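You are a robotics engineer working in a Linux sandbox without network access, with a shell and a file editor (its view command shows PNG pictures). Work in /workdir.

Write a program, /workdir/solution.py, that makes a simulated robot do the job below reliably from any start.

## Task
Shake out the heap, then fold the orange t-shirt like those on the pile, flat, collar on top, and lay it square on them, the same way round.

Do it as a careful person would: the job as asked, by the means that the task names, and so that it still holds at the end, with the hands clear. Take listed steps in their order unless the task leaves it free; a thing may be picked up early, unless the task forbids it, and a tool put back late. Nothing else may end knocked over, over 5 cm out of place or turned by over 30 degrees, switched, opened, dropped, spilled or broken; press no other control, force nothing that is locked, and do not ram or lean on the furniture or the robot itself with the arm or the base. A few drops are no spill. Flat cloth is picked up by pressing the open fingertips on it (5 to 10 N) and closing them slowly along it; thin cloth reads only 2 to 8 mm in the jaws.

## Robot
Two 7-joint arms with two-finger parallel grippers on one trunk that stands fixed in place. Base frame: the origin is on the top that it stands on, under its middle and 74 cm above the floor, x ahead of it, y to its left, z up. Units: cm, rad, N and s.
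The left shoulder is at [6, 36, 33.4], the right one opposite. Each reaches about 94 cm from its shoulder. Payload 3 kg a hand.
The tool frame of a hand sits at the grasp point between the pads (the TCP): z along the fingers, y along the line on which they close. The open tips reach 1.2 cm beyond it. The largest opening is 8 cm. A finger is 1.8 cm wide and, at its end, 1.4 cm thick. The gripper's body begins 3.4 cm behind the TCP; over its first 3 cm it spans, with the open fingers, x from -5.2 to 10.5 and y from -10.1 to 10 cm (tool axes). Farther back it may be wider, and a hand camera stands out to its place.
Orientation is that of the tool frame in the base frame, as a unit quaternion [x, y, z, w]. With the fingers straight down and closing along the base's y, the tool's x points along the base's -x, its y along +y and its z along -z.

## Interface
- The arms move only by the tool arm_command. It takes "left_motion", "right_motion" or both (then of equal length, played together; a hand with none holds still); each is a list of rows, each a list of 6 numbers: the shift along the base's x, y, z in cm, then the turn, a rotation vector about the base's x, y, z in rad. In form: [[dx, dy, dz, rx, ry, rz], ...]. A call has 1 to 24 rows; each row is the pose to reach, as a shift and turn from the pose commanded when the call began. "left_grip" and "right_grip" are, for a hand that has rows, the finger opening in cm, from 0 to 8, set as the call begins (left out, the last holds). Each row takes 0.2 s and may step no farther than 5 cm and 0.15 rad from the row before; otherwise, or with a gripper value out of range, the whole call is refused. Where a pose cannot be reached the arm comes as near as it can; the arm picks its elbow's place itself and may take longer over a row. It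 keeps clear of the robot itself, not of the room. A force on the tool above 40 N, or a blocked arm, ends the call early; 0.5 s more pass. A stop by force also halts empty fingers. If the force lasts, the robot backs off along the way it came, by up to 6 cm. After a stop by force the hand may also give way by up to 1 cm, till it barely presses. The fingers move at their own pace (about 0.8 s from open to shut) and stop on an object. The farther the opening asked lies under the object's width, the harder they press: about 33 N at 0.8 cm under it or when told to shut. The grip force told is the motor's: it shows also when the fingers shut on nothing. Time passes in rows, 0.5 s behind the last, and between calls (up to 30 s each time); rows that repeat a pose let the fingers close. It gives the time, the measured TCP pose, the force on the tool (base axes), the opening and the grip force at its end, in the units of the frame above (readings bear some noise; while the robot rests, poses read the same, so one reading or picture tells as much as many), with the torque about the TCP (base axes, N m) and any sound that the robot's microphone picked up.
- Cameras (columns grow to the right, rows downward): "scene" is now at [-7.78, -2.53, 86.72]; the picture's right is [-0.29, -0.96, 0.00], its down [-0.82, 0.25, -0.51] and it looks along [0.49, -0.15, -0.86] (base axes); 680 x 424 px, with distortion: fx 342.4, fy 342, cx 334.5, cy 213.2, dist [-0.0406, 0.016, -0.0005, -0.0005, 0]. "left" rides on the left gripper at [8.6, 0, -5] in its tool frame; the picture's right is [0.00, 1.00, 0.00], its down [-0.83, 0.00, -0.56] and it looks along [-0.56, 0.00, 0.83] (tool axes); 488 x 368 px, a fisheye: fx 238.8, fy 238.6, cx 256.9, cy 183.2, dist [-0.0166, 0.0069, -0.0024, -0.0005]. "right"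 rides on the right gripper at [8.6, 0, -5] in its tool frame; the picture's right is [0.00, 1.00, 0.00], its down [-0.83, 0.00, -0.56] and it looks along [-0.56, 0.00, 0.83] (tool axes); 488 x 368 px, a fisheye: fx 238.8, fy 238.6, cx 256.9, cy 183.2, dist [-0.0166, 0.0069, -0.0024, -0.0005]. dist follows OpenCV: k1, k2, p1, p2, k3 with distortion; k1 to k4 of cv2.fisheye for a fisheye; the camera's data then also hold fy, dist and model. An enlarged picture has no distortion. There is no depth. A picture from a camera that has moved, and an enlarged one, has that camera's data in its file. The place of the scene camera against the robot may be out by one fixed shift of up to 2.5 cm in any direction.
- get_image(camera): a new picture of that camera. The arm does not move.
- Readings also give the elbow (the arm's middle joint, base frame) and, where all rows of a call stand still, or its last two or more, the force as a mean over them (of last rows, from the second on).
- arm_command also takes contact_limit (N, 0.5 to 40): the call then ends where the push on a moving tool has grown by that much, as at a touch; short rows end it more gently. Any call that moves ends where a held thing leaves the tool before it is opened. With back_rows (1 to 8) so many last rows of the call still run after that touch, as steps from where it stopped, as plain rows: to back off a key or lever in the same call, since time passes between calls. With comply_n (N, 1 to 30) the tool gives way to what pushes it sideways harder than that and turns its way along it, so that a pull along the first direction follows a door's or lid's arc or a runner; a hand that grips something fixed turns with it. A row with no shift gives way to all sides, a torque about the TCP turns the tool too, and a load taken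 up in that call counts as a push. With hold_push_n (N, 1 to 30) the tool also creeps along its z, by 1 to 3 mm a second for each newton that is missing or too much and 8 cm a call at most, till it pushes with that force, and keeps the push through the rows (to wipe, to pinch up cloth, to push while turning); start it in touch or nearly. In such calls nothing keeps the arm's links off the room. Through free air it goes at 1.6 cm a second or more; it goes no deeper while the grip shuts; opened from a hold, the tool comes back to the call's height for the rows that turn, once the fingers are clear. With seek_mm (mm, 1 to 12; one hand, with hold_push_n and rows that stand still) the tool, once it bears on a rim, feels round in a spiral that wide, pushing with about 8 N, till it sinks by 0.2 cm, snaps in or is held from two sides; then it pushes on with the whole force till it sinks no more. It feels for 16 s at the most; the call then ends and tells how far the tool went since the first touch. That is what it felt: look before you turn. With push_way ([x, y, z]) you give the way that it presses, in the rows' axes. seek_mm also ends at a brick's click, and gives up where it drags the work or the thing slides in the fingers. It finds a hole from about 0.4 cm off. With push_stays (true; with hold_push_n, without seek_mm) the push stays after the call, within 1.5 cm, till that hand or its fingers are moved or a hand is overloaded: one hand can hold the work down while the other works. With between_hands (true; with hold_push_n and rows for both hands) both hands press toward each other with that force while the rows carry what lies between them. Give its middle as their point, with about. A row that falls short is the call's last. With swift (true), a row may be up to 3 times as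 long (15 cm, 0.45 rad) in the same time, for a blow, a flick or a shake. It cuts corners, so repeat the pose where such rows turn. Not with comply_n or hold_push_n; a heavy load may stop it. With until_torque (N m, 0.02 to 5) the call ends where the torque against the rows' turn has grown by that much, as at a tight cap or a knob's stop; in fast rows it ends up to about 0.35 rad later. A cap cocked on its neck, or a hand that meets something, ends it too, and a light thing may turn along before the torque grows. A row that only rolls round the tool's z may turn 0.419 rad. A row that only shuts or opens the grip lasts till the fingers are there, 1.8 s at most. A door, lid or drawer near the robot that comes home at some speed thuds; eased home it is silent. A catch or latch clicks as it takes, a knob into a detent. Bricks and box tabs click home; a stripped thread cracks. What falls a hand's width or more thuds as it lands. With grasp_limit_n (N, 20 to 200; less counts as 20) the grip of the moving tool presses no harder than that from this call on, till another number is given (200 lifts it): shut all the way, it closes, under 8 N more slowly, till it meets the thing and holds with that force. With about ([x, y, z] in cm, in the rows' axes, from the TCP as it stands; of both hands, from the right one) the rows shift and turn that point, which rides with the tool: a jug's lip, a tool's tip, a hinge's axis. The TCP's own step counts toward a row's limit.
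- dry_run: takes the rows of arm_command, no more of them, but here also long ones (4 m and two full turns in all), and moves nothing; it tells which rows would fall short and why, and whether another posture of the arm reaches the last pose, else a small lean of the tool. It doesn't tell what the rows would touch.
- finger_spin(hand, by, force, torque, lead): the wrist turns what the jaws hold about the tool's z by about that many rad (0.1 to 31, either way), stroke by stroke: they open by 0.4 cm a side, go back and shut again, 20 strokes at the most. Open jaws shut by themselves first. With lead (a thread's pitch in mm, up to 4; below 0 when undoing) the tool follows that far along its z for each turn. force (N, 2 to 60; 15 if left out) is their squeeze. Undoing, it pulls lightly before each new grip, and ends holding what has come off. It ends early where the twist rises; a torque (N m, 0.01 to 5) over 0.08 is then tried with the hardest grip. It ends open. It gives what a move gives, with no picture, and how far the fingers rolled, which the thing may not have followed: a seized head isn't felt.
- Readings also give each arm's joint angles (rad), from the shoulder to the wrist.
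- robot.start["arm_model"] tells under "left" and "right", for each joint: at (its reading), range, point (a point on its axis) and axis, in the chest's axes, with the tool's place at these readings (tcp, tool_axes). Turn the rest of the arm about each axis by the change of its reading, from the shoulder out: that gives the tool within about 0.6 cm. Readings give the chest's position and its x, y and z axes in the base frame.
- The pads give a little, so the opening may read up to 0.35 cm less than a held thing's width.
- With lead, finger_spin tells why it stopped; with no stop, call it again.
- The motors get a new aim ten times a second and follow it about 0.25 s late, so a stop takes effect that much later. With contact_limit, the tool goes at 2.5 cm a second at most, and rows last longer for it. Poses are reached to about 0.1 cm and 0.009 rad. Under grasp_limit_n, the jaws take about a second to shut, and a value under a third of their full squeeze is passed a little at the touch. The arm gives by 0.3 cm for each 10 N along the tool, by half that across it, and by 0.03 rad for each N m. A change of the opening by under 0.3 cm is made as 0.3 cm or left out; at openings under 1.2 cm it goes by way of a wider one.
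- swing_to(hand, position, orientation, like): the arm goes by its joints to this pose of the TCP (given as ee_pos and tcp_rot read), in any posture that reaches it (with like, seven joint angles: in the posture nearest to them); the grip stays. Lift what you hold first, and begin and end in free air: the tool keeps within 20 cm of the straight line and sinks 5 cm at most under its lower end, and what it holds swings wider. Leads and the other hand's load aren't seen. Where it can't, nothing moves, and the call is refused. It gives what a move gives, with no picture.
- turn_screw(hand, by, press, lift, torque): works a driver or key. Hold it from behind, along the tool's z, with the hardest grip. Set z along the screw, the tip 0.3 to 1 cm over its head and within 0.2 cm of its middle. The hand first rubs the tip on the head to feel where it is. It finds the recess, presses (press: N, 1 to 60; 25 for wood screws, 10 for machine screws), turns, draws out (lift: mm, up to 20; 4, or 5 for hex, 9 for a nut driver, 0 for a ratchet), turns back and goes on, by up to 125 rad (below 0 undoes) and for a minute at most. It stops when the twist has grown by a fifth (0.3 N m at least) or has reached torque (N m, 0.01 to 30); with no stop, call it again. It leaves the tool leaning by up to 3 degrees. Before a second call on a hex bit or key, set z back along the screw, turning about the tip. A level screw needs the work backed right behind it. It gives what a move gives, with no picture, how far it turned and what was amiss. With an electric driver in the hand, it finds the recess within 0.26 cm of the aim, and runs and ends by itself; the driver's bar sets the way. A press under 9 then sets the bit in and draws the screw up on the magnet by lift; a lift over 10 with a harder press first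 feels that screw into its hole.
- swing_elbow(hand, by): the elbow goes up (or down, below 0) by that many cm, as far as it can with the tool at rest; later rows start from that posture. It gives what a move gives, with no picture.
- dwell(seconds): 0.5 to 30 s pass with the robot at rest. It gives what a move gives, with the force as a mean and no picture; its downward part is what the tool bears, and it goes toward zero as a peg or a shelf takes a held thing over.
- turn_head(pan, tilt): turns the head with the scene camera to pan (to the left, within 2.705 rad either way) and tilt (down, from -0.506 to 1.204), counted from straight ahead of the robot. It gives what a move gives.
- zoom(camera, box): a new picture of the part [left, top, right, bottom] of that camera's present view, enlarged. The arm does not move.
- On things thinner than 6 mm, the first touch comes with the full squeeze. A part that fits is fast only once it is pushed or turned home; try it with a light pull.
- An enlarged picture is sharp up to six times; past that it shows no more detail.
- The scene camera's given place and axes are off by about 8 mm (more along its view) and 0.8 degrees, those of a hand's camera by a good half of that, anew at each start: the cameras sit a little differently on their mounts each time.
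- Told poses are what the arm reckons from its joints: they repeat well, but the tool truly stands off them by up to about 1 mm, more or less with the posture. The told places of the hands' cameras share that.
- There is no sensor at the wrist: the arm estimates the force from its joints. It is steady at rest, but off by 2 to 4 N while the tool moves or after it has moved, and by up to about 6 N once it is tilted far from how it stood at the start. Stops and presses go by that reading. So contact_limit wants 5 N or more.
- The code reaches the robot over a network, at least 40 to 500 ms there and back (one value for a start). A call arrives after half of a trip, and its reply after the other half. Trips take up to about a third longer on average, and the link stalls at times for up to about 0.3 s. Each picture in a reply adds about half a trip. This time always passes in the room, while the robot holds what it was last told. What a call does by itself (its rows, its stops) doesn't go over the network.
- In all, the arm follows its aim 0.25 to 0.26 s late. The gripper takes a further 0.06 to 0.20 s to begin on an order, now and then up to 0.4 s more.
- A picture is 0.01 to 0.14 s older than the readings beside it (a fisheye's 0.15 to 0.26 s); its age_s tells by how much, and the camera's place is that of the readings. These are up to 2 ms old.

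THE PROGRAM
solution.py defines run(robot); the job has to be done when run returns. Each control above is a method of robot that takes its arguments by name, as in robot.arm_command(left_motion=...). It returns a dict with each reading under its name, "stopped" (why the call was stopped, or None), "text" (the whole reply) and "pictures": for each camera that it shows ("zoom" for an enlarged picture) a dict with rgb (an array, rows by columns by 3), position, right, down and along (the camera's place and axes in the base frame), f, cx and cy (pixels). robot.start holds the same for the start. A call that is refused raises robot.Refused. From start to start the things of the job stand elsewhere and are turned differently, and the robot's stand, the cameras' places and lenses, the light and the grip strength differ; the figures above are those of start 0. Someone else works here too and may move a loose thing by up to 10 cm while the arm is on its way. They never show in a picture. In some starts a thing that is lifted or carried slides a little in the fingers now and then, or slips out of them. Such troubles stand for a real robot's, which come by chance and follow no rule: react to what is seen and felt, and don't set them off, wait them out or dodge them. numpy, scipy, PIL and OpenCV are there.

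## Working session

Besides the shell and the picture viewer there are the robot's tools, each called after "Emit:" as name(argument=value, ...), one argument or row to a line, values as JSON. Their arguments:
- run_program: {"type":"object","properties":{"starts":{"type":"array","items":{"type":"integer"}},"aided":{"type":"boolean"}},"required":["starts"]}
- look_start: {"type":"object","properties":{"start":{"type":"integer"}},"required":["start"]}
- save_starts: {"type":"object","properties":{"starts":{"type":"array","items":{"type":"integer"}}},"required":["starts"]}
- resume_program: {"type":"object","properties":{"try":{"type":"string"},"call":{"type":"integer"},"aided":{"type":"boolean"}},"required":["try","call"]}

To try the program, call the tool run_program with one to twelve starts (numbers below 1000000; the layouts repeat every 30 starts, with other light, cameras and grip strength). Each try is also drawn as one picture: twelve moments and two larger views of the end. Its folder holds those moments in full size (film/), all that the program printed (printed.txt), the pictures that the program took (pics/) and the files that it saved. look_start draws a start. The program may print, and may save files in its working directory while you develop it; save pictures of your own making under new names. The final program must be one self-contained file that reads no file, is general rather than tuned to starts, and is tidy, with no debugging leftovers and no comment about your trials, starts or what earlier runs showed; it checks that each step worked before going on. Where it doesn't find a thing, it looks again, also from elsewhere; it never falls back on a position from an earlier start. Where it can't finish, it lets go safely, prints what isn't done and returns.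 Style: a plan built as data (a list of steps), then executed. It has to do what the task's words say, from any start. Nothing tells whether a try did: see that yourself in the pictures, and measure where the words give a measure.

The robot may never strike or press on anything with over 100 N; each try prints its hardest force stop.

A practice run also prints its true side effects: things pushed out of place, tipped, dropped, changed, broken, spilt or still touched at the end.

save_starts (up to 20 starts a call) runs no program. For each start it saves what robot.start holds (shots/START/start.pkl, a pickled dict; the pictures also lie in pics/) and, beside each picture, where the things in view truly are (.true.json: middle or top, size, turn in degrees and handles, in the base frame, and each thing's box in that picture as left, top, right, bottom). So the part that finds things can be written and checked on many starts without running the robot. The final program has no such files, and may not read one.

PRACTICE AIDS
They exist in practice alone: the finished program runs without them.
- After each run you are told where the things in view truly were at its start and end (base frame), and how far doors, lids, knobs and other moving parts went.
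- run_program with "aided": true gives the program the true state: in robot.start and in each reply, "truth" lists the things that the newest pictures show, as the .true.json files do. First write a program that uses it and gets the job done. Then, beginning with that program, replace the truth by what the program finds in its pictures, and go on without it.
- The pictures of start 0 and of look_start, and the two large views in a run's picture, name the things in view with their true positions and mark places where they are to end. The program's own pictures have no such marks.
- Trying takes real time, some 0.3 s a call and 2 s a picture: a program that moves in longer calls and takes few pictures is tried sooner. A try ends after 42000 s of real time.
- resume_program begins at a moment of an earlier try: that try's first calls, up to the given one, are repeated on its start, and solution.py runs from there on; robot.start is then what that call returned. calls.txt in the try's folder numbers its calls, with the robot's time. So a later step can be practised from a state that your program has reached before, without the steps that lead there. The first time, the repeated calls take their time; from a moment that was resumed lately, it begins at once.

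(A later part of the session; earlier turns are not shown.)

```bash
cd /workdir/w; wc -l *.py; cat base.py
```

```text
   486 base.py
   421 base_b2.py
    35 dbg.py
   104 e1.py
    27 e2.py
    21 e3.py
   108 fake.py
    30 geo.py
   712 job.py
   571 job_b2.py
   690 job_b3a.py
    11 k2.py
    10 k3.py
    53 kin.py
    30 lib0.py
    28 libv.py
    28 mock0.py
    38 mock1.py
    67 mock2.py
    12 mont.py
    30 p1.py
    33 p2.py
    15 rows.py
    14 sel.py
    14 sheet.py
     8 t1.py
    16 t10.py
    11 t11.py
    26 t12.py
     7 t2.py
    12 t3.py
    12 t4.py
    22 t5.py
     3 t6.py
    10 t7.py
    24 t8.py
    13 t9.py
  3752 total
import copy
import itertools

import cv2
import numpy as np
from scipy.spatial.transform import Rotation as Rot

HANDS = ("left", "right")
OTHER = {"left": "right", "right": "left"}
SHOULDER = {"left": np.array([6.0, 36.0, 33.4]), "right": np.array([6.0, -36.0, 33.4])}
INWARD = {"left": -90.0, "right": 90.0}
UPPER, FORE = 32.7, 39.3
DOWN = Rot.from_quat([0, 1, 0, 0])
RES = 4.0
X_TOP, Y_TOP, MAP_SHAPE = 70.0, 62.0, (288, 480)
GRID = np.stack(np.meshgrid(X_TOP - np.arange(MAP_SHAPE[0]) / RES,
                            Y_TOP - np.arange(MAP_SHAPE[1]) / RES, indexing="ij"), -1)


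class Trouble(Exception):
    """A step went otherwise than planned."""


# ---------------------------------------------------------------- geometry

def norm(v):
    return np.linalg.norm(v, axis=-1)


def unit(v):
    v = np.asarray(v, float)
    return v / (norm(v) + 1e-9)


def cross(a, b):
    a, b = np.asarray(a), np.asarray(b)
    return a[..., 0] * b[..., 1] - a[..., 1] * b[..., 0]


def heading(v):
    return float(np.degrees(np.arctan2(v[1], v[0])))


def direction(deg):
    return np.array([np.cos(np.radians(deg)), np.sin(np.radians(deg))])


def wrap(deg, period=360.0):
    return (deg + period / 2) % period - period / 2


def pose(xy, z, yaw, lean=(0.0, 0.0)):
    """TCP place, the way the hand's camera looks, and the way the fingers lean (degrees)."""
    return np.array([xy[0], xy[1], z, yaw, lean[0], lean[1]], float)


def attitude(p):
    lean = Rot.from_rotvec(np.radians([p[5], -p[4], 0.0]))
    return lean * Rot.from_euler("z", p[3], degrees=True) * DOWN


def posture(hand, p, margin=0.0):
    """The joint angles that reach a pose with the elbow straight up, or None, and the elbow's x."""
    out = p[:2] - SHOULDER[hand][:2]
    tilt = np.radians(np.dot(p[4:], unit(out)))
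    s, c = np.sin(tilt), np.cos(tilt)
    wrist = np.array([norm(out) - 20.7 * s - 8.8 * c, p[2] + 20.7 * c - 8.8 * s - SHOULDER[hand][2]])
    span = norm(wrist)
    if wrist[0] < 12 or not 21.8 + margin <= span <= 69.5 - margin / 2:
        return None, 0.0
    rise = np.arctan2(wrist[1], wrist[0]) + np.arccos((UPPER ** 2 + span ** 2 - FORE ** 2) / (2 * UPPER * span))
    shoulder = 1.316 - rise
    elbow = 3.608 - np.arccos((UPPER ** 2 + FORE ** 2 - span ** 2) / (2 * UPPER * FORE))
    base, roll = np.radians([heading(out), heading(out) - p[3]]) * np.sign(INWARD[hand])
    joints = [base, shoulder, 0.0, elbow, 0.0, np.pi - tilt - shoulder - elbow, roll]
    return [float(q) for q in joints], SHOULDER[hand][0] + UPPER * np.cos(rise) * unit(out)[0]


def comfortable(hand, xy, z, lean=(0.0, 0.0), margin=0.0):
    """Whether the arm reaches this with its elbow up and clear of the wall behind it."""
    joints, elbow_x = posture(hand, pose(xy, z, 0.0, lean), margin)
    return joints is not None and elbow_x >= -12.5


def reaching(hand, xy, z, yaw, lean=(0.0, 0.0)):
    """The pose, with the least further lean that makes it comfortable."""
    out = np.asarray(xy, float) - SHOULDER[hand][:2]
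    way = unit(out) * (1 if norm(out) > 45 else -1)
    for more in range(0, 50, 2):
        leant = np.asarray(lean, float) + more * way
        if comfortable(hand, xy, z, leant) or np.dot(leant, way) > 40:
            break
    return pose(xy, z, yaw, leant)


# ---------------------------------------------------------------- pictures

def project(cam, pts):
    d = np.asarray(pts, float) - cam["position"]
    x, y, z = d @ cam["right"], d @ cam["down"], d @ cam["along"]
    k = cam.get("dist")
    if cam.get("model") == "fisheye":
        r = np.hypot(x, y) + 1e-9
        t = np.minimum(np.arctan2(r, z), 1.5)
        g = t * (1 + k[0] * t ** 2 + k[1] * t ** 4 + k[2] * t ** 6 + k[3] * t ** 8) / r
        a, b = g * x, g * y
    else:
        a, b = x / np.maximum(z, 1e-3), y / np.maximum(z, 1e-3)
        if k is not None:
            r2 = np.minimum(a * a + b * b, 4.0)
            g = 1 + k[0] * r2 + k[1] * r2 ** 2 + k[4] * r2 ** 3
            a, b = (a * g + 2 * k[2] * a * b + k[3] * (r2 + 2 * a * a),
                    b * g + k[2] * (r2 + 2 * b * b) + 2 * k[3] * a * b)
    return np.stack([cam["cx"] + cam["f"] * a, cam["cy"] + cam.get("fy", cam["f"]) * b], -1)


def sample(cam, pts):
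    """The colours at a grid of points, and which of them the camera sees past the fingers."""
    uv = project(cam, pts).astype(np.float32)
    rgb = cv2.remap(cam["rgb"], uv[..., 0], uv[..., 1], cv2.INTER_LINEAR)
    h, w = cam["rgb"].shape[:2]
    seen = (uv[..., 0] > 1) & (uv[..., 0] < w - 2) & (uv[..., 1] > 1) & (uv[..., 1] < h - 2)
    if cam.get("model") == "fisheye":
        seen &= (uv[..., 1] < 0.67 * h) & (norm(uv - (cam["cx"], cam["cy"])) < 0.97 * cam["f"])
    return rgb, seen


def top_view(cam, z=0.4):
    return sample(cam, np.dstack([GRID, np.full(MAP_SHAPE, z)]))


def to_pixels(xy):
    xy = np.asarray(xy, float)
    return np.stack([(Y_TOP - xy[..., 1]) * RES, (X_TOP - xy[..., 0]) * RES], -1)


def to_table(px):
    px = np.asarray(px, float)
    return np.stack([X_TOP - px[..., 1] / RES, Y_TOP - px[..., 0] / RES], -1)


def read(chart, xy):
    px = np.rint(to_pixels(xy)).astype(int)
    return chart[np.clip(px[..., 1], 0, MAP_SHAPE[0] - 1), np.clip(px[..., 0], 0, MAP_SHAPE[1] - 1)]


def paint(polygon):
    return cv2.fillPoly(np.zeros(MAP_SHAPE, np.uint8), [np.rint(to_pixels(polygon)).astype(np.int32)], 1) > 0


def warmth(rgb):
    f = cv2.GaussianBlur(rgb.astype(np.float32), (0, 0), 0.7) + 4
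    return (f[..., 0] - f[..., 2]) / f[..., 0], (f[..., 0] - f[..., 1]) / f[..., 0]


def orange(rgb):
    over_blue, over_green = warmth(rgb)
    return (over_blue > 0.42) & (over_green > 0.2)


def disc(cm):
    n = 2 * int(round(cm * RES)) + 1
    return cv2.getStructuringElement(cv2.MORPH_ELLIPSE, (n, n))


def grow(mask, cm):
    op = cv2.dilate if cm > 0 else cv2.erode
    return op(mask.astype(np.uint8), disc(abs(cm))) > 0


def borders(mask):
    return cv2.findContours(mask.astype(np.uint8), cv2.RETR_EXTERNAL, cv2.CHAIN_APPROX_NONE)[0]


def largest(mask):
    """The largest patch, with its holes filled."""
    out = np.zeros(mask.shape, np.uint8)
    if mask.any():
        cv2.drawContours(out, [max(borders(mask), key=cv2.contourArea)], -1, 1, -1)
    return out > 0


def outline(mask):
    return to_table(max(borders(mask), key=cv2.contourArea)[:, 0]) if mask.any() else np.zeros((0, 2))


def white_print(rgb, cloth):
    """The pale, bright marks well inside the cloth."""
    inner = grow(cloth, -1.0)
    if not inner.any():
        return inner
    over_blue = warmth(rgb)[0]
    level = np.median(rgb[..., 0][inner])
    return inner & (over_blue < 0.68 * np.median(over_blue[inner])) & (rgb[..., 0] > 0.8 * level)


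def table_edges(cam):
    """x of the table's far edge and y of its right edge."""
    rgb, seen = top_view(cam, 0.0)
    warm = np.where(seen & ~grow(orange(rgb) & (GRID[..., 1] > -38), 1), warmth(rgb)[0], np.nan)
    xs, ys = GRID[:, 0, 0], GRID[0, :, 1]

    def step(rows, at, lo, hi):
        profile = np.array([np.median(v[np.isfinite(v)]) if np.isfinite(v).any() else np.nan for v in rows])
        jump = np.nan_to_num(np.abs(profile[4:] - profile[:-4])) * ((at[2:-2] > lo) & (at[2:-2] < hi))
        near = np.abs(np.arange(len(jump)) - jump.argmax()) <= 3
        return float(np.average(at[2:-2][near], weights=jump[near] + 1e-9))

    far = step(warm[:, (ys > -38) & (ys < 5)], xs, 46, 66)
    side = step(warm[(xs > 22) & (xs < far - 2)].T, ys, -54, -36)
    return far, side


class View:
    """The cloth within a region, seen from above; each spot is taken from the nearest cameras."""

    def __init__(self, cams, region, z=0.4):
        total, weights = np.zeros(MAP_SHAPE + (3,)), np.zeros(MAP_SHAPE)
        for cam in cams:
            rgb, seen = top_view(cam, z)
            weight = seen * np.exp(-norm(GRID - np.asarray(cam["position"])[:2]) / 2.5)
            total += rgb * weight[..., None]
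            weights += weight
        self.rgb = (total / np.maximum(weights, 1e-30)[..., None]).astype(np.uint8)
        self.known = region & (weights > 0)
        warm = grow(grow(orange(self.rgb) & self.known, -0.25), 0.25)
        self.mask = largest(grow(grow(warm, 0.5), -0.5))
        self.points = GRID[self.mask]
        self.area = len(self.points) / RES ** 2
        self.outline = outline(self.mask)
        self.free = read(grow(self.known, -0.75), self.outline)
        self.centre = self.points.mean(0) if self.area else np.zeros(2)
        self.marks = GRID[white_print(self.rgb, self.mask)]

    def around(self, point, radius=3.5):
        """How much of a disc about the point is cloth, and the way out of that cloth."""
        inside = self.points[norm(self.points - point) < radius]
        return len(inside) / (np.pi * (radius * RES) ** 2), unit(point - inside.mean(0))

    def differs(self, other, point, radius=7.0):
        """The share of the cloth about the point that only one of the two views shows."""
        both = self.known & other.known & (norm(GRID - point) < radius)
        return ((self.mask ^ other.mask) & both).sum() / max(((self.mask | other.mask) & both).sum(), 1)

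    def corners(self):
        """The outline's tips, as (point, way out, sharpness from 0 to 1)."""
        kernel = disc(3.5).astype(np.float32)
        maybe = self.mask | (~self.known & grow(self.mask, 2.0))
        share = read(cv2.filter2D(maybe.astype(np.float32), -1, kernel / kernel.sum()), self.outline)
        found = []
        for i in np.argsort(share):
            point = self.outline[i]
            if share[i] < 0.45 and all(norm(point - other[0]) > 5 for other in found):
                found.append((point, self.around(point)[1], float(np.clip((0.5 - share[i]) / 0.25, 0, 1))))
        return found

    def notch(self, a, b):
        """How deep the outline dips behind the line between two of its points, and where, from 0 to 1."""
        i, j = sorted(int(norm(self.outline - p).argmin()) for p in (a, b))
        stretch = min(self.outline[i:j + 1], np.vstack([self.outline[j:], self.outline[:i + 1]]), key=len)
        way = unit(b - a)
        depth = cross(way, stretch - a) * np.sign(cross(way, self.centre - a))
        return depth.max(), (stretch[depth.argmax()] - a) @ way / norm(b - a)

    def extreme(self, point, out, slack, radius=4.0):
        """The outline's outermost point near the given one; slack is the cost of going sideways."""
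        d = self.outline - point
        score = np.where(norm(d) < radius, d @ out - slack * np.abs(cross(d, out)), -np.inf)
        return self.outline[score.argmax()] if np.isfinite(score).any() else None


# ---------------------------------------------------------------- the shirt's outline

# u runs across the shirt from its middle, v from the hem to the collar.
HALF = np.array([(15.3, 0), (15.4, 24), (19.4, 23.6), (24.8, 32), (15, 38.3), (5.7, 42.6), (3, 41.6)])
PATTERN = np.vstack([HALF, HALF[::-1] * (-1, 1)])
HEM, SLEEVE, SHOULDER_SEAM = HALF[0], HALF[3], HALF[4]
AREA = cv2.contourArea(PATTERN.astype(np.float32))
PIVOT = np.array([0.0, 21.0])


def misfit_chart():
    """The cost of an outline point by its place on the pattern: low on the border, high outside."""
    inside = paint(PATTERN - PIVOT + GRID.mean((0, 1))).astype(np.uint8)
    d = (cv2.distanceTransform(1 - inside, cv2.DIST_L2, 5) - cv2.distanceTransform(inside, cv2.DIST_L2, 5)) / RES
    return np.minimum(np.abs(d) / 2.0, 1) + np.clip((d - 2.0) / 2.5, 0, 2)


MISFIT = misfit_chart()


class Shape:
    """The flat shirt at a place on the table; angle is the way from its hem to its collar."""

    def __init__(self, middle, angle):
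        self.middle, self.angle = np.asarray(middle, float), angle
        self.axes = np.array([direction(angle - 90), direction(angle)])

    def place(self, uv):
        return self.middle + (np.asarray(uv, float) - PIVOT) @ self.axes

    def own(self, xy):
        return (np.asarray(xy, float) - self.middle) @ self.axes.T + PIVOT

    def covered(self, view, polygon):
        part = paint(self.place(polygon)) & view.known
        return (part & view.mask).sum() / max(part.sum(), 1)

    def spilt(self, view):
        return (view.mask & ~grow(paint(self.place(PATTERN)), 1.5)).sum() / RES ** 2

    def matched(self, view):
        """The length of the outline that runs along the pattern's border."""
        cost = read(MISFIT, self.own(view.outline[view.free]) - PIVOT + GRID.mean((0, 1)))
        return (cost < 0.65).sum() * 1.1 / RES


def fit_shape(view, guess=None):
    points, origin = view.outline[view.free][::4], GRID.mean((0, 1))

    def search(middle, angles, reach, step):
        steps = np.arange(-reach, reach + 1e-6, step)
        shifts = np.stack(np.meshgrid(steps, steps), -1).reshape(-1, 2)
        for angle in angles:
            axes = Shape(middle, angle).axes
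            cost = read(MISFIT, (points - middle) @ axes.T - shifts[:, None] + origin).mean(1)
            yield cost.min(), Shape(middle + shifts[cost.argmin()] @ axes, angle)

    if guess is None:
        rough = search(view.centre, range(0, 360, 5), 12, 1.2)
    else:
        rough = search(guess.middle, guess.angle + np.arange(-16, 17, 4), 7, 1.0)
    rough = sorted(rough, key=lambda found: found[0])[:5]
    fine = [found for _, s in rough for found in search(s.middle, s.angle + np.arange(-3, 4), 1.2, 0.3)]
    return min(fine, key=lambda found: found[0])[1]


# ---------------------------------------------------------------- the arms

class Rig:
    """Moves the hands through poses, in as few calls as the rows allow."""

    def __init__(self, robot):
        self.robot = robot
        self.state = robot.start
        self.at = {h: pose(self.tcp(h), 0, INWARD[h] / 2) for h in HANDS}
        for h in HANDS:
            self.settle(h)

    def tcp(self, hand):
        return np.array(self.state[hand + "_ee_pos"], float)

    def width(self, hand):
        return self.state[hand + "_width"]

    def settle(self, hand):
        """Takes the measured pose as the one that the hand is at."""
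        turn = Rot.from_quat(self.state[hand + "_tcp_rot"])
        fingers = turn.apply([0, 0, 1])
        lean = unit(fingers[:2]) * np.degrees(np.arccos(np.clip(-fingers[2], -1, 1)))
        upright = attitude(pose((0, 0), 0, 0, lean)) * DOWN.inv()
        yaw = heading((upright.inv() * turn).apply([-1, 0, 0]))
        last = self.at[hand][3]
        self.at[hand] = pose(self.tcp(hand), self.tcp(hand)[2], last + wrap(yaw - last), lean)

    def picture(self, camera):
        reply = self.robot.get_image(camera=camera)
        note_truth(reply)
        return reply["pictures"][camera]

    def closeup(self, scene, pts):
        """An enlarged picture, by the scene camera, of the space about these points."""
        uv = project(scene, pts).reshape(-1, 2)
        size = np.array(scene["rgb"].shape[1::-1])
        box = np.r_[np.clip(uv.min(0), 0, size - 40), np.clip(uv.max(0), 40, size)]
        reply = self.robot.zoom(camera="scene", box=[int(v) for v in box])
        note_truth(reply)
        return reply["pictures"]["zoom"]

    def command(self, **args):
        self.state = self.robot.arm_command(**args)
        log_call(self.state, args)
        return self.state["stopped"]

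    def rows(self, legs, hands, step, turn):
        """Cuts legs of {hand: pose} into rows of at most `step` cm and `turn` rad."""
        now, rows = {h: self.at[h] for h in hands}, []
        for leg in legs:
            goal = {h: leg.get(h, now[h]) for h in hands}
            n = max(max(norm(goal[h][:3] - now[h][:3]) / step,
                        np.radians(norm(goal[h][3:] - now[h][3:])) / turn) for h in hands)
            n = max(1, int(np.ceil(n - 1e-6)))
            rows += [{h: now[h] + (goal[h] - now[h]) * (i + 1) / n for h in hands} for i in range(n)]
            now = goal
        return rows

    def motion(self, hand, rows):
        back = Rot.from_quat(self.state[hand + "_tcp_rot"]).inv()
        return np.array([np.r_[r[hand][:3] - self.tcp(hand), (attitude(r[hand]) * back).as_rotvec()] for r in rows])

    def feasible(self, *legs, step=4.8):
        """Whether the arms, by the robot's own reckoning, can run through these legs."""
        hands = [h for h in HANDS if any(h in leg for leg in legs)]
        while len(rows := self.rows(legs, hands, step, step / 25)) > 24:
            step *= 1.15
        text = self.robot.dry_run(**{h + "_motion": self.motion(h, rows).tolist() for h in hands})["text"]
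        log("  DRY", len(rows), text[:330].replace("\n", " | "))
        return "fall short" not in text

    def move(self, *legs, step=4.8, rest=0, grip=None, **options):
        """Runs through legs of {hand: pose}; gives the reason if it is stopped or falls short."""
        hands = [h for h in HANDS if any(h in leg for leg in legs) or h in (grip or {})]
        scale = 3 if options.get("swift") else 1
        rows = self.rows(legs, hands, step, 0.13 * scale)
        rows += rows[-1:] * rest
        args = {h + "_grip": float(w) for h, w in (grip or {}).items()}
        detours = 0
        while rows:
            motion = {h: self.motion(h, rows[:24]) for h in hands}
            wide = np.any([norm(m[:, 3:]) > 2.2 for m in motion.values()], axis=0)
            n = max(wide.argmax(), 1) if wide.any() else len(wide)
            args.update({h + "_motion": self.legal(m[:n], scale).tolist() for h, m in motion.items()})
            stopped, args = self.command(**args, **options), {}
            off = [max(norm(self.tcp(h) - row[h][:3]) for h in hands) for row in rows[:n]]
            if not stopped and off[-1] < 1.5:
                self.at.update({h: rows[n - 1][h].copy() for h in hands})
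                rows = rows[n:]
                continue
            for h in hands:
                self.settle(h)
            log("  OFF", {h: np.round(rows[n - 1][h]).tolist() for h in hands}, [l for l in self.state["text"].split("\n") if "short" in l or "near as" in l]) if not options.get("contact_limit") else None
            rows, detours = rows[int(np.argmin(off)) + 1:], detours + 1
            if stopped or not rows or detours > 2:
                return stopped or "a hand fell short of its pose"
            rows = self.rows(rows[min(2, len(rows) - 1):], hands, step + 0.01, 0.131 * scale)
        return None

    @staticmethod
    def legal(motion, scale):
        last = np.zeros(6)
        for row in motion:
            for part, limit in ((slice(0, 3), 4.98 * scale), (slice(3, 6), 0.149 * scale)):
                d = row[part] - last[part]
                row[part] = last[part] + d * min(1.0, limit / (norm(d) + 1e-9))
            last = row
        return motion

    def still(self, hands, rows=1, grip=None, **options):
        args = {h + "_motion": [[0.0] * 6] * rows for h in hands}
        if grip is not None:
            args.update({h + "_grip": float(grip) for h in hands})
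        stopped = self.command(**args, **options)
        for h in hands:
            self.at[h][:3] = self.tcp(h)
        return stopped

    def swing(self, hand, goal):
        """Goes by the joints to a pose, arriving with the elbow straight up; tells whether it got there."""
        try:
            self.state = self.robot.swing_to(hand=hand, position=goal[:3].tolist(), like=posture(hand, goal)[0],
                                             orientation=attitude(goal).as_quat().tolist())
            log_call(self.state, {"SWING": hand})
        except self.robot.Refused as e:
            log("  SWING refused", hand, e)
            return False
        self.at[hand] = goal.copy()
        if norm(self.tcp(hand) - goal[:3]) > 1:
            self.settle(hand)
            return False
        return True

    def askew(self, hand):
        """How far the arm has turned its elbow aside, in rad."""
        return abs(self.state[hand + "_joint angles"][2])

    def straighten(self, hands, allowed=0.25):
        for hand in hands:
            if self.askew(hand) > allowed and posture(hand, self.at[hand])[0]:
                self.swing(hand, self.at[hand])

    def shifted(self, hand, by):
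        p = self.at[hand].copy()
        p[:3] += by
        return p
```

```bash
cd /workdir/w; cat job.py
```

```text
# ---------------------------------------------------------------- grips

BITE = 1.3
GAP = 13.4
YAWS = {"left": (-155, 25), "right": (-25, 155)}


class Grip:
    """A pinch that lies `depth` inside the outline's point `tip`; `out` is the way out of the cloth."""

    def __init__(self, tip, out, depth=2.2, slack=0.3, pads=None, opening=4.0):
        self.tip, self.out, self.depth, self.slack = tip, unit(out), depth, slack
        self.pads, self.opening = pads, opening
        self.yaw, self.lean, self.tilt, self.thick = 0.0, 0.0, 0.0, 0.0

    @property
    def xy(self):
        return self.tip - self.depth * self.out

    def taken_by(self, hand, yaw, lean=0.0):
        """This grip with a yaw and the comfortable lean nearest to the given one, or None."""
        grip = copy.copy(self)
        for grip.lean in sorted(range(-26, 20, 2), key=lambda a: abs(a - lean)):
            grip.yaw = yaw
            if comfortable(hand, grip.xy, 1.5, grip.lean * direction(yaw)):
                return grip
        return None

    def pose(self, height):
        """The hand's pose with the fingertips that high over the cloth."""
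        z = 1.5 + self.thick + 0.8 * abs(np.sin(np.radians(self.lean))) + height
        return pose(self.xy, z, self.yaw, self.lean * direction(self.yaw) - self.tilt * self.out)

    def fingers(self):
        return self.xy + np.outer((1, -1), direction(self.yaw + 90)) * (self.opening / 2 + 0.7)

    def caught(self):
        """The spot of the cloth that comes to lie at the shut fingertips."""
        closing = direction(self.yaw + 90)
        return self.xy - 0.4 * self.opening * closing * np.sign(closing @ self.out)


def arms_apart(left, right):
    """How far the two arms keep from each other, seen from above, with their hands at these places."""
    t = np.linspace(0, 1, 25)[:, None]
    a = SHOULDER["left"][:2] * (1 - t) + left * t
    b = SHOULDER["right"][:2] * (1 - t) + right * t
    return norm(a[:, None] - b).min()


def line_angle(left, right):
    return -90 + wrap(heading(right - left) + 90)


def as_pair(left, right):
    """The two grips as the hands would take them, or None if they can't."""
    angle = line_angle(left.xy, right.xy)
    if abs(angle + 90) > 105 or arms_apart(left.xy, right.xy) < 13:
        return None
    pair = {}
    for hand, grip, turn in (("left", left, 0), ("right", right, 180)):
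        turns = (0, 20, -20, 40, -40, 60, -60) if grip.pads is None else (wrap(grip.pads - angle, 180),)
        ways = (grip.taken_by(hand, float(np.clip(angle + turn + more, *YAWS[hand]))) for more in turns)
        pair[hand] = next(filter(None, ways), None)
    return pair if all(pair.values()) else None


def wide(middle, z, angle, span):
    """Both hands `span` apart, the right one toward `angle` from the left, their cameras outward."""
    half = direction(angle) * span / 2
    return {"left": reaching("left", middle - half, z, angle), "right": reaching("right", middle + half, z, angle + 180)}


def tight(middle, z, angle, lean=(0.0, 0.0), apart=(11, 11), splay=0, span=GAP + 0.6):
    """Both hands close together, their wrists leaning apart, and further as far as the arms need."""
    way, aside = direction(angle), direction(angle + 90)
    found = []
    for shared in range(-12, 13, 4):
        cost, poses = 2 * abs(shared), {}
        for hand, side, away in zip(HANDS, (-1, 1), apart):
            xy, leant = middle + side * way * span / 2, lean + (shared - away * side) * way - side * splay * aside
            fitting = [more for more in range(-48, 49, 4) if comfortable(hand, xy, z, leant + more * aside, 2.5)]
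            more = min(fitting, key=abs, default=0)
            cost += abs(more) if fitting else 100
            poses[hand] = pose(xy, z, angle + 90 * (side + 1), leant + more * aside)
        found.append((cost, poses))
    return min(found, key=lambda option: option[0])[1]


def parted(poses, way):
    """Poses of a close pair of hands, slid apart along this way, each toward its own side."""
    way = way * np.sign(way[1])
    slide = np.clip(-8 - (poses["left"][1] + poses["right"][1]) / 2, -12, 12)
    return {h: reaching(h, p[:2] + (slide + (12 if h == "left" else -12)) * way, p[2] + 3, p[3]) for h, p in poses.items()}


def arc(rope, turn, lands):
    """Distance past the crease and height of a hand that has turned a flap of this length over by `turn`."""
    past = -rope * np.cos(np.radians(turn)) + (1.1 if turn == 180 else 0.8 if turn > 90 else 0)
    return past, max(1.5 + (lands - 1.5) * min(turn / 90, 1), 1.4 + 0.85 * rope * np.sin(np.radians(turn)))


class Box:
    """The rectangle about a folded shirt; `way` is its axis nearest to the given way."""

    def __init__(self, view, way):
        along = np.roll(view.outline, 12, 0) - view.outline
        angle = np.degrees(np.angle(np.exp(4j * np.arctan2(along[:, 1], along[:, 0])).sum())) / 4
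        self.angle = heading(way) + wrap(angle - heading(way), 90)
        self.across, self.way = axes = np.array([direction(self.angle - 90), direction(self.angle)])
        own = view.points @ axes.T
        low, high = np.percentile(own, [4, 96], axis=0)
        self.middle = (low + high) / 2 @ axes
        self.width, self.length = size = (high - low) / 0.92
        self.fill = view.area / size.prod()
        self.jut = (np.abs(own - (low + high) / 2) - size / 2).max()
        self.corners = self.middle + np.array([(1, 1), (1, -1), (-1, -1), (-1, 1)]) * size / 2 @ axes


class Pile(Box):
    """The top of the pile from two pictures; `way` runs from its collar to its fold."""

    def __init__(self, cams):
        self.region = (GRID[..., 1] > 8) & (GRID[..., 0] > 12) & (GRID[..., 0] < 56)
        patch = grow(View(cams[:1], self.region, 4.0).mask, -2.5)
        if patch.sum() < 60 * RES ** 2:
            raise Trouble("the pile is not in sight")
        heights = np.arange(1.0, 16.0, 0.25)
        spots = GRID[patch][None]

        def detail(cam, z):
            blue = sample(cam, np.dstack([spots, np.full(spots.shape[:2], z)]))[0][0, :, 2].astype(float)
            return (blue - blue.mean()) / (blue.std() + 1e-9)

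        self.z = heights[np.argmax([(detail(cams[0], z) * detail(cams[1], z)).mean() for z in heights])]
        self.view = view = View(cams, self.region, self.z - 0.5)
        way = np.linalg.eigh(np.cov(view.points.T))[1][:, 1]
        toward_fold = view.marks.mean(0) - view.centre if len(view.marks) else np.array([1.0, 0.0])
        super().__init__(view, way * np.sign(way @ toward_fold))
        log("pile", self.middle.round(1), self.z, "%.1f x %.1f way %.0f print %.1f fill %.2f jut %.1f" % (self.width, self.length, self.angle, len(view.marks) / RES ** 2, self.fill, self.jut))
        show("pile", view.rgb, view.mask, [], [self.corners])


# ---------------------------------------------------------------- the job

SURVEY = {"left": pose((35, 2), 42, -90), "right": pose((36, -30), 42, 90)}
ASIDE = {"left": pose((42, 30), 30, -90), "right": pose((42, -55), 30, 90)}
HANG = np.array([44.0, -13.0])
NEAR, FAR = 1, -1


class Job:
    def __init__(self, robot):
        self.robot, self.rig = robot, Rig(robot)
        self.holding = set()
        self.view = None
        self.laid = None
        self.held_line = None
        self.swapped = None
        self.failed = []

    # ---- small moves

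    def go(self, *legs, **options):
        stopped = self.rig.move(*legs, **options)
        self.check_hold()
        if stopped:
            raise Trouble(stopped)

    def check_hold(self):
        lost = {h for h in self.holding if self.rig.width(h) < 0.08}
        self.holding -= lost
        if lost:
            raise Trouble("the cloth slipped from the fingers")

    def let_go(self, sweeps, opening=4.0):
        """Opens the fingers, and gives the legs that draw them off along their sweeps and up."""
        rig = self.rig
        self.holding.clear()
        rig.still(HANDS, 1, grip=opening)
        swept = {h: rig.shifted(h, np.r_[sweeps[h], 0.3]) for h in HANDS}
        return [{h: reaching(h, p[:2], p[2] + rise, p[3], p[4:]) for h, p in swept.items()} for rise in (0, 9)]

    def recover(self):
        """Puts down over the table whatever is still held, and frees the hands."""
        rig = self.rig
        if self.holding:
            hand = sorted(self.holding)[0]
            other = OTHER[hand]
            rig.move({hand: reaching(hand, rig.at[hand][:2], 48, rig.at[hand][3], rig.at[hand][4:]),
                      other: reaching(other, rig.at[other][:2], 44, rig.at[other][3], rig.at[other][4:])}, grip={other: 5})
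            rig.move({hand: reaching(hand, (42, -24 if hand == "left" else -2), 48, INWARD[hand]), other: ASIDE[other]},
                     {hand: reaching(hand, (38, -2 if hand == "left" else -24), 6, INWARD[hand])})
            self.holding.clear()
            self.laid = self.held_line = None
        rig.still(HANDS, 1, grip=5)
        rig.move({h: reaching(h, rig.at[h][:2], max(rig.at[h][2], 16), rig.at[h][3], rig.at[h][4:]) for h in HANDS})
        self.view = None

    def to_survey(self, *before):
        rig = self.rig
        if before:
            rig.move(*before)
        for _ in range(2):
            for h in HANDS:
                if norm(rig.at[h] - SURVEY[h]) > 1:
                    rig.swing(h, SURVEY[h])
        if any(norm(rig.at[h] - SURVEY[h]) > 1 for h in HANDS):
            rig.move(SURVEY)
            rig.straighten(HANDS)

    def survey(self, *before, z=0.4):
        self.to_survey(*before)
        self.view = View([self.rig.picture(h) for h in HANDS], self.region, z)
        if self.view.area < 60:
            raise Trouble("the shirt is not in sight")
        return self.view

    def on_table(self, xy, margin=2.2):
        return xy[0] < self.far - margin and xy[1] > self.side + margin

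    def hover(self, grips):
        return {h: reaching(h, g.xy, 14 + g.thick, g.yaw, g.lean * direction(g.yaw)) for h, g in grips.items()}

    def aim(self, hand, grip, flat):
        """Corrects a grip by a close picture, so that it lies on the table with a finger on the cloth."""
        close = View([self.rig.picture(hand)], self.region, 0.4 + grip.thick)
        tip = close.extreme(grip.tip, grip.out, grip.slack, 3.5)
        show("close", close.rgb, close.mask, [grip.tip] + ([] if tip is None else [tip]))
        log("  aim", hand, None if tip is None else (tip - grip.tip).round(1), "%.2f" % close.differs(self.view, grip.tip))
        if tip is None or (flat and close.differs(self.view, grip.tip) > 0.45):
            raise Trouble("the cloth is no longer where it was")
        grip.tip = tip if grip.slack < 1 else grip.tip + grip.out * ((tip - grip.tip) @ grip.out)
        while not (self.on_table(grip.xy) and read(close.mask | ~close.known, grip.fingers()).any()):
            grip.depth += 0.25
            if grip.depth > 8:
                raise Trouble("a grip lies off the table")

    def pinch(self, grips, *before, flat=True):
        """Looks closely at each grip's place, presses the open fingers on it and shuts them."""
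        rig = self.rig
        todo = dict(grips)
        for _ in range(3):
            self.go(*before, self.hover(todo), grip={h: g.opening for h, g in todo.items()})
            rig.straighten(todo, 0.4)
            for h, g in todo.items():
                self.aim(h, g, flat)
            self.go(*({h: g.pose(height) for h, g in todo.items()} for height in (3.5, 1.1, 0.3)))
            rig.still(todo, 3 + int(3 * max(g.thick for g in todo.values())), hold_push_n=7)
            rig.still(todo, 1, grip=0, hold_push_n=7)
            self.holding |= {h for h in todo if rig.width(h) > 0.1}
            log("PINCH", {h: (g.xy.round(1).tolist(), round(float(g.depth), 1), round(g.yaw), g.lean, rig.width(h)) for h, g in todo.items()})
            todo, before, flat = {h: g for h, g in todo.items() if h not in self.holding}, (), False
            if not todo:
                return
            for g in todo.values():
                g.depth += 0.5
        raise Trouble("the fingers did not catch the cloth")

    # ---- finding things

    def find_pile(self, *before):
        cams = []
        for x in (36, 50):
            self.go(*before, {"left": pose((x, 25), 40, -90, (0, 20))})
            cams.append(self.rig.picture("left"))
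            before = ()
        return Pile(cams)

    def look_around(self):
        self.to_survey()
        self.robot.turn_head(pan=-0.1, tilt=0.85)
        self.scene = self.rig.picture("scene")
        self.far, self.side = table_edges(self.rig.picture("right"))
        self.pile = self.find_pile()
        self.pile_side = self.pile.view.outline[:, 1].min()
        self.left_end = float(np.clip(self.pile_side - 7.5, 7, 12))
        table = (GRID[..., 0] < self.far + 0.3) & (GRID[..., 0] > 10) & (GRID[..., 1] > self.side + 0.3)
        self.region = table & (GRID[..., 1] < 24) & ~grow(self.pile.view.mask, 3.0)
        log("table %.1f %.1f left_end %.1f" % (self.far, self.side, self.left_end))

    # ---- shaking out

    def single_grip(self, view, hands, merit):
        """The best of the outline's tips that one of these hands can pinch, the pads along the tip."""
        tips = view.corners() + [(p, view.around(p)[1], 0.0) for p in view.outline[::12]]
        for point, out, _ in sorted(tips, key=lambda tip: -merit(*tip)):
            for hand in hands:
                yaw = INWARD[hand] + np.clip(wrap(heading(out) - INWARD[hand], 180), -75, 75)
                grip = Grip(point, out, 1.9).taken_by(hand, yaw)
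                if grip and self.on_table(point, 1) and not self.has_failed([grip]):
                    return hand, grip
        raise Trouble("no tip of the cloth is in reach")

    def has_failed(self, grips):
        return any(len(spots) == len(grips) and norm(spots - [g.tip for g in grips]).max() < 4 for spots in self.failed)

    def attempt(self, grips, *before, **options):
        """Pinches, and remembers the places for as long as that has not led anywhere."""
        self.failed.append(np.array([g.tip for g in grips.values()]))
        self.pinch(grips, *before, **options)

    def shake_out(self):
        """Shakes the shirt from one hand, trails its lowest tip on the table and takes that with the other."""
        rig, view = self.rig, self.view or self.survey()
        hand, grip = self.single_grip(view, ("right", "left"), lambda p, out, sharp: norm(p - view.centre) + 5 * sharp)
        other = OTHER[hand]
        show("heap", view.rgb, view.mask, [grip.xy])
        self.attempt({hand: grip}, {**self.hover({hand: grip}), other: ASIDE[other]}, flat=False)
        way = np.array([0.0, 1.0 if hand == "left" else -1.0])
        start = np.array([43.0, -29.0 if hand == "left" else 10.0])

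        def along(cm, z):
            return {hand: reaching(hand, start + cm * way, z, INWARD[hand])}

        self.go({hand: rig.shifted(hand, (0, 0, 10))}, along(0, 56))
        self.go(*(along(0, z) for z in (42, 56, 42, 56)), step=14.5, swift=True)
< truncated lines 318-437 >
..."] + 4.6 * inward, 13.0, angle + 180)})
        held = {"left": (hem, hem, 2.9), "right": (sleeve, landing, 3.4)}
        creases = {h: self.crease(spot[1]) for h, (spot, _, _) in held.items()}
        self.go(*self.fold_side(shape, NEAR, held, creases, (90, 130, 180), {h: 20 for h in HANDS}), step=3.0)
        self.laid, self.held_line = shape, (ends["left"], ends["right"])
        self.survey(*self.let_go({h: 3.5 * inward for h in HANDS}))

    def landmarks(self, view, shape, side):
        """Grips at the hem corner, the upper sleeve edge and the sleeve tip of a side, each with its flaw."""
        def way(u, v):
            return np.array([u * side, v]) @ shape.axes

        found = {}
        corner = shape.place(HEM * (side, 1))
        tip = view.extreme(corner, unit(way(1, -1)), 0.3, 8.0)
        if tip is not None:
            step = way(BITE, -1.7)
            square = norm(tip - corner) < 3 and view.around(tip)[1] @ unit(way(1, -1)) > 0.9
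            grip = Grip(tip, step, norm(step), pads=shape.angle) if square else Grip(tip, view.around(tip)[1])
            found["hem"] = grip, norm(tip - corner)
        cuff = shape.place(SLEEVE * (side, 1))
        tip = view.extreme(cuff, way(1, 0), 0.6, 7.0 if self.on_table(cuff, 0) else 14.0)
        if tip is not None:
            found["sleeve"] = Grip(tip, view.around(tip)[1]), norm(tip - cuff) * (1 if self.on_table(cuff, 0) else 0.4)
        out = unit(way(0.65, 0.76))
        for u in (19.5, 18.5, 17.5, 16.5, 15.5):
            spot = shape.place((side * u, np.interp(u, (SHOULDER_SEAM[0], SLEEVE[0]), (SHOULDER_SEAM[1], SLEEVE[1]))))
            tip = view.extreme(spot, out, 3.0, 3.5)
            if tip is not None and self.on_table(tip, 1.4) and view.around(tip)[1] @ out > 0.85:
                found["shoulder"] = Grip(tip, out, BITE, 3.0, heading(out) + 90), norm(tip - spot) + 0.8 * (19.5 - u)
                break
        return found

    def face_down(self, view):
        return len(view.marks) < 0.15 * len(self.pile.view.marks)

    def fresh(self, *spots):
        """How far the farthest of these spots lies from the edge that was held last."""
        if not self.held_line:
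            return 15.0
        left, right = self.held_line
        return max(abs(cross(unit(right - left), spot - left)) for spot in spots)

    def pairs_by_shape(self, view, shape):
        """Pairs of grips on a shirt that lies mostly open, as (merit, pair, hem hand, by the shoulder)."""
        sides = {side: self.landmarks(view, shape, side) for side in (1, -1) if not (self.laid and side == NEAR)}
        for marks in sides.values():
            for name, worth in (("shoulder", 11), ("sleeve", 9)):
                if name in marks and "hem" in marks:
                    (hem, flaw), (upper, other_flaw) = marks["hem"], marks[name]
                    for hem_hand, pair in (("left", as_pair(hem, upper)), ("right", as_pair(upper, hem))):
                        if pair:
                            left, right = pair["left"].xy, pair["right"].xy
                            keeps_face = (cross(right - left, shape.middle - left) > 0) == (hem_hand == "left")
                            merit = worth - 0.5 * (flaw + other_flaw) + 1.0 * (keeps_face == self.face_down(view))
                            merit -= 2 * (hem_hand == "right")
                            merit -= 5 * (self.fresh(left, right) < 11)
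                            yield merit, pair, hem_hand, name == "shoulder"
        hems = [marks["hem"] for marks in sides.values() if "hem" in marks]
        if len(hems) == 2:
            grips = [Grip(g.tip, g.out, 2.4) for g, _ in hems]
            for pair in filter(None, (as_pair(*grips), as_pair(*grips[::-1]))):
                yield 4.5 - 0.3 * (hems[0][1] + hems[1][1]), pair, None, False

    def pairs_by_tips(self, view):
        """Pairs of neighbouring tips of the outline, best where they lie far from the edge held last."""
        tips = [tip for tip in view.corners() if tip[0][0] < self.far + 0.5]
        for a, b in itertools.permutations(tips, 2):
            span = norm(a[0] - b[0])
            pair = as_pair(Grip(a[0], a[1]), Grip(b[0], b[1])) if 18 < span < 44 else None
            if pair:
                beside = cross(unit(b[0] - a[0]), view.points[::16] - a[0])
                cut_off = min((beside > 1).mean(), (beside < -1).mean())
                fresh = self.fresh(a[0], b[0])
                depth, place = view.notch(a[0], b[0])
                armpit = 2.5 < depth < 11 and abs(place - 0.5) > 0.1 and span > 23
                merit = 1.3 * (a[2] + b[2]) - 5 * cut_off + fresh / 12 - abs(span - 29) / 12 + 1.2 * armpit
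                yield merit, pair, None, False

    def pairs_by_swap(self, view):
        """The two ends that were just put down, each for the other hand."""
        near, far = self.held_line
        tips = [view.extreme(spot, direction(deg), 0.3, 6.0) for spot, deg in ((far, 55), (near, 125))]
        if all(tip is not None for tip in tips):
            pair = as_pair(*(Grip(tip, view.around(tip)[1]) for tip in tips))
            if pair:
                yield 8.5, pair, "left", self.swapped

    def choose_pair(self, view, shape):
        options = list(self.pairs_by_tips(view))
        if self.swapped is not None:
            options += self.pairs_by_swap(view)
        if view.area > 0.5 * AREA and shape.matched(view) > 62:
            options += self.pairs_by_shape(view, shape)
        options = [o for o in sorted(options, key=lambda o: -o[0]) if not self.has_failed(o[1].values())]
        log("options", [(round(float(o[0]), 1), o[2], o[3]) for o in options[:6]])
        for _, pair, hem_hand, by_shoulder in options[:6]:
            low = {h: g.pose(0) for h, g in pair.items()}
            if self.rig.feasible(self.hover(pair), low, *self.raising(low["left"][:3], low["right"][:3])[:2]):
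                return pair, hem_hand, by_shoulder
        return None, None, False

    def near_edge(self, view, shape):
        """How far the folded side lies from the shirt's middle, at distances from the hem."""
        own = shape.own(view.points)
        vs = np.arange(3.0, 39.0, 3.5)
        return vs, np.array([own[abs(own[:, 1] - v) < 1.5, 0].max(initial=0) for v in vs])

    def side_is_folded(self, view, shape):
        if not self.laid:
            return False
        vs, edge = self.near_edge(view, shape)
        far_half = np.vstack([(-5, 1), HALF[:-1] * 0.95 + (0, 1), (-5, 39)]) * (FAR, 1)
        marks = self.landmarks(view, shape, FAR)
        off = edge - self.crease(vs)
        log("folded? face_down", self.face_down(view), "print %.1f cover %.2f off" % (len(view.marks) / RES ** 2, shape.covered(view, far_half)), off.round(1), {k: round(float(m[1]), 1) for k, m in marks.items()})
        return (self.face_down(view) and shape.covered(view, far_half) > 0.95 and np.abs(off).max() < 3.0
                and all(name in marks and marks[name][1] < 2.5 for name in ("hem", "shoulder")))

    def spread(self):
        """Takes the shirt up again and again till it lies open, face down, with its near side folded."""
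        best = stalls = 0
        for _ in range(ROUNDS):
            try:
                view = self.view or self.survey()
                self.shape = shape = fit_shape(view, self.laid)
                share = view.area / AREA
                log("ROUND t=%.0f area %.2f matched %.0f spilt %.0f angle %.0f middle" % (self.rig.state["t"], share, shape.matched(view), shape.spilt(view), shape.angle), shape.middle.round(1), "laid", self.laid and self.laid.middle.round(1))
                show("survey", view.rgb, view.mask, [c[0] for c in view.corners()], [shape.place(PATTERN)])
                if self.side_is_folded(view, shape):
                    return
                if wall() > LIMIT: raise KeyboardInterrupt
                if self.laid and shape.matched(view) < 70:
                    self.laid, shape = None, fit_shape(view)
                stalls = 0 if share > min(best + 0.05, 0.68) else stalls + (self.swapped is None)
                best = max(best, share)
                pair, hem_hand, by_shoulder = self.choose_pair(view, shape) if share > 0.26 and stalls < 2 else (None,) * 3
                self.swapped = None
                if not pair:
                    best = stalls = 0
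                    self.shake_out()
                    continue
                show("pair", view.rgb, view.mask, [g.xy for g in pair.values()])
                self.attempt(pair, flat=share > 0.6)
                self.lift()
                self.lay(hem_hand, by_shoulder)
            except Trouble as trouble:
                log("TROUBLE", trouble)
                self.recover()
        raise Trouble("the shirt would not lie open")

    def fold_far_side(self):
        view, shape = self.view, self.shape
        marks = self.landmarks(view, shape, FAR)
        pair = as_pair(marks["hem"][0], marks["shoulder"][0])
        if not pair:
            raise Trouble("the far side is out of reach")
        vs, edge = self.near_edge(view, shape)
        near_line = np.polyfit(vs, edge, 1)
        self.pinch(pair)
        outward, up = -shape.axes[0], shape.axes[1]
        shift = outward * np.clip(self.far - 13.5 - shape.middle[0], 3, 10)
        shift += up * np.clip(pair["left"].tip[1] + 8.5 - self.pile_side, 0, 3)
        held, creases = {}, {}
        for h, slip, lands in (("left", -0.5, 3.0), ("right", 1.0, 3.8)):
            spot = shape.own(pair[h].caught()) * (FAR, 1) + (0, slip)
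            held[h] = spot, spot, lands
            creases[h] = 1.5 * self.crease(spot[1]) - 0.5 * np.polyval(near_line, spot[1])
        self.shape = shape = Shape(shape.middle + shift, shape.angle)
        log("FAR", held, creases)
        drawn = {h: reaching(h, shape.place(spot * (FAR, 1)), 2.3, pair[h].yaw) for h, (spot, _, _) in held.items()}
        self.go(drawn, *self.fold_side(shape, FAR, held, creases, (45, 90, 130, 180), {"left": 20, "right": 6}), step=2.6)
        self.survey(*self.let_go({"left": -3.5 * outward, "right": 3.0 * up}), z=0.7)
        self.measure("strip", up)

    def measure(self, name, way):
        self.box = box = Box(self.view, way)
        log("MEASURE", name, box.middle.round(1), "%.0f %.1f x %.1f fill %.2f jut %.1f" % (box.angle, box.width, box.length, box.fill, box.jut))
        show(name, self.view.rgb, self.view.mask, [], [box.corners])
        self.rig.closeup(self.scene, np.dstack([GRID, np.zeros(MAP_SHAPE)])[50:210:20, 170:430:20])

    def take_end(self, thick, tilt, opening):
        """Pinches both corners of the end opposite the collar, the far one with the left hand."""
        box, view = self.box, self.view
        angle = line_angle(np.zeros(2), box.across)
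        end = view.points[(view.points - box.middle) @ box.way < 5 - box.length / 2]
        middle = box.middle - box.way * box.length / 2 + box.across * np.median((end - box.middle) @ box.across)
        pair = {}
        for hand, side in (("left", -1), ("right", 1)):
            grip = Grip(middle + side * box.across * GAP / 2, -box.way, BITE * opening / 4, 3.0, opening=opening)
            grip.thick, grip.tilt = thick, tilt
            pair[hand] = grip.taken_by(hand, angle + 90 * (side + 1), 12)
            if not pair[hand]:
                raise Trouble("the end of the shirt is out of reach")
        self.go(parted(self.hover(pair), box.way))
        self.rig.straighten(HANDS)
        self.pinch(pair)
        return angle

    def hands_middle(self):
        return (self.rig.at["left"][:2] + self.rig.at["right"][:2]) / 2

    def fold_in_half(self):
        box = self.box
        angle = self.take_end(0.25, 2.5, 4.0)
        start, up = self.hands_middle(), box.way
        start = start - up * np.clip(self.pile_side - 3.0 - start[1], 0, 7)
        crease = box.length - (self.pile.length - 1.2)
        rope = crease - (BITE + 1.6) - 0.8
        legs = [tight(self.hands_middle() - up, 3.5, angle), tight(start, 4.0, angle)]
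        for turn in (30, 60, 90, 120, 150, 180):
            past, z = arc(rope, turn, 5.0)
            legs.append(tight(start + (rope + past) * up, z, angle, -up * 8 * turn / 180))
        self.go(*legs, step=3.2)
        legs = self.let_go({h: 3.5 * up for h in HANDS})
        self.survey(*legs, parted(legs[-1], up), z=1.2)
        self.measure("packet", up)

    def lay_on_pile(self):
        rig, box = self.rig, self.box
        self.pile = pile = self.find_pile()
        self.to_survey()
        angle = self.take_end(0.8, 5.0, 4.5)
        start, up, rope = self.hands_middle(), box.way, box.length + 0.5
        high, goal = pile.z + rope + 6, line_angle(np.zeros(2), direction(pile.angle - 90))
        self.go(tight(start + 2 * up, 7, angle), tight(start + 8 * up, 18, angle),
                tight(np.array([40, start[1] + 8 * up[1]]), high, angle), step=3.0)
        rig.picture("scene")
        self.go(tight(np.array([42.0, 4.0]), high, goal), step=3.0)
        rig.picture("scene")

        def over(s, z, lean):
            return tight(pile.middle + s * pile.way, pile.z + z, goal, -lean * pile.way)

        edge = pile.length / 2
        self.go(over(3, rope + 5, 35), step=3.5)
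        for back, lean in ((0.5, 45), (0.5, 65), (2, 45), (2, 65), (3.5, 50), (3.5, 70), (5, 60), (7, 60)):
            legs = [over(back - edge, rope + 3.5, lean), over(back - edge, rope - 0.5, lean),
                    over(max(back + 1, 4) - edge, rope - 2.5, lean), over(2, 11.5, 45), over(edge - 3, 5.5, 40), over(edge - 0.5, 3.4, 40)]
            if rig.feasible(*legs):
                break
        log("PLACE", back, lean)
        self.go(legs[0], step=3.0, rest=3)
        self.go(*legs[1:], step=2.2)
        legs = self.let_go({h: 3.0 * pile.way for h in HANDS}, 4.5)
        self.go(*legs, {"left": pose((46, 40), 30, -90, (0, 10)), "right": pose((46, 5), 32, 90)}, {"right": ASIDE["right"]})
        done = self.find_pile()
        log("DONE offset", ((done.middle - pile.middle) @ np.array([pile.across, pile.way]).T).round(1), "turn %.0f" % wrap(done.angle - pile.angle))
        self.go({"left": pose((45, 2), 40, -90)})
        self.robot.turn_head(pan=0.55, tilt=0.95)
        rig.closeup(rig.picture("scene"), np.array([[*(pile.middle + d), 4] for d in ((18, 18), (-18, -18), (18, -18), (-18, 18))]))


LIMIT = 6000
ROUNDS = 12


def run(robot):
    job = Job(robot)
    try:
        job.look_around()
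        try:
            job.shake_out()
        except Trouble as trouble:
            log("TROUBLE", trouble)
            job.recover()
        for step in (job.spread, job.fold_far_side, job.fold_in_half, job.lay_on_pile):
            log("STEP", step.__name__)
            step()
    except (Trouble, KeyboardInterrupt) as trouble:
        log("END", trouble)
        print(trouble)
    except Exception:
        log(traceback.format_exc())
        print(traceback.format_exc()[-200:])
    print("wall %.0f" % wall())
```

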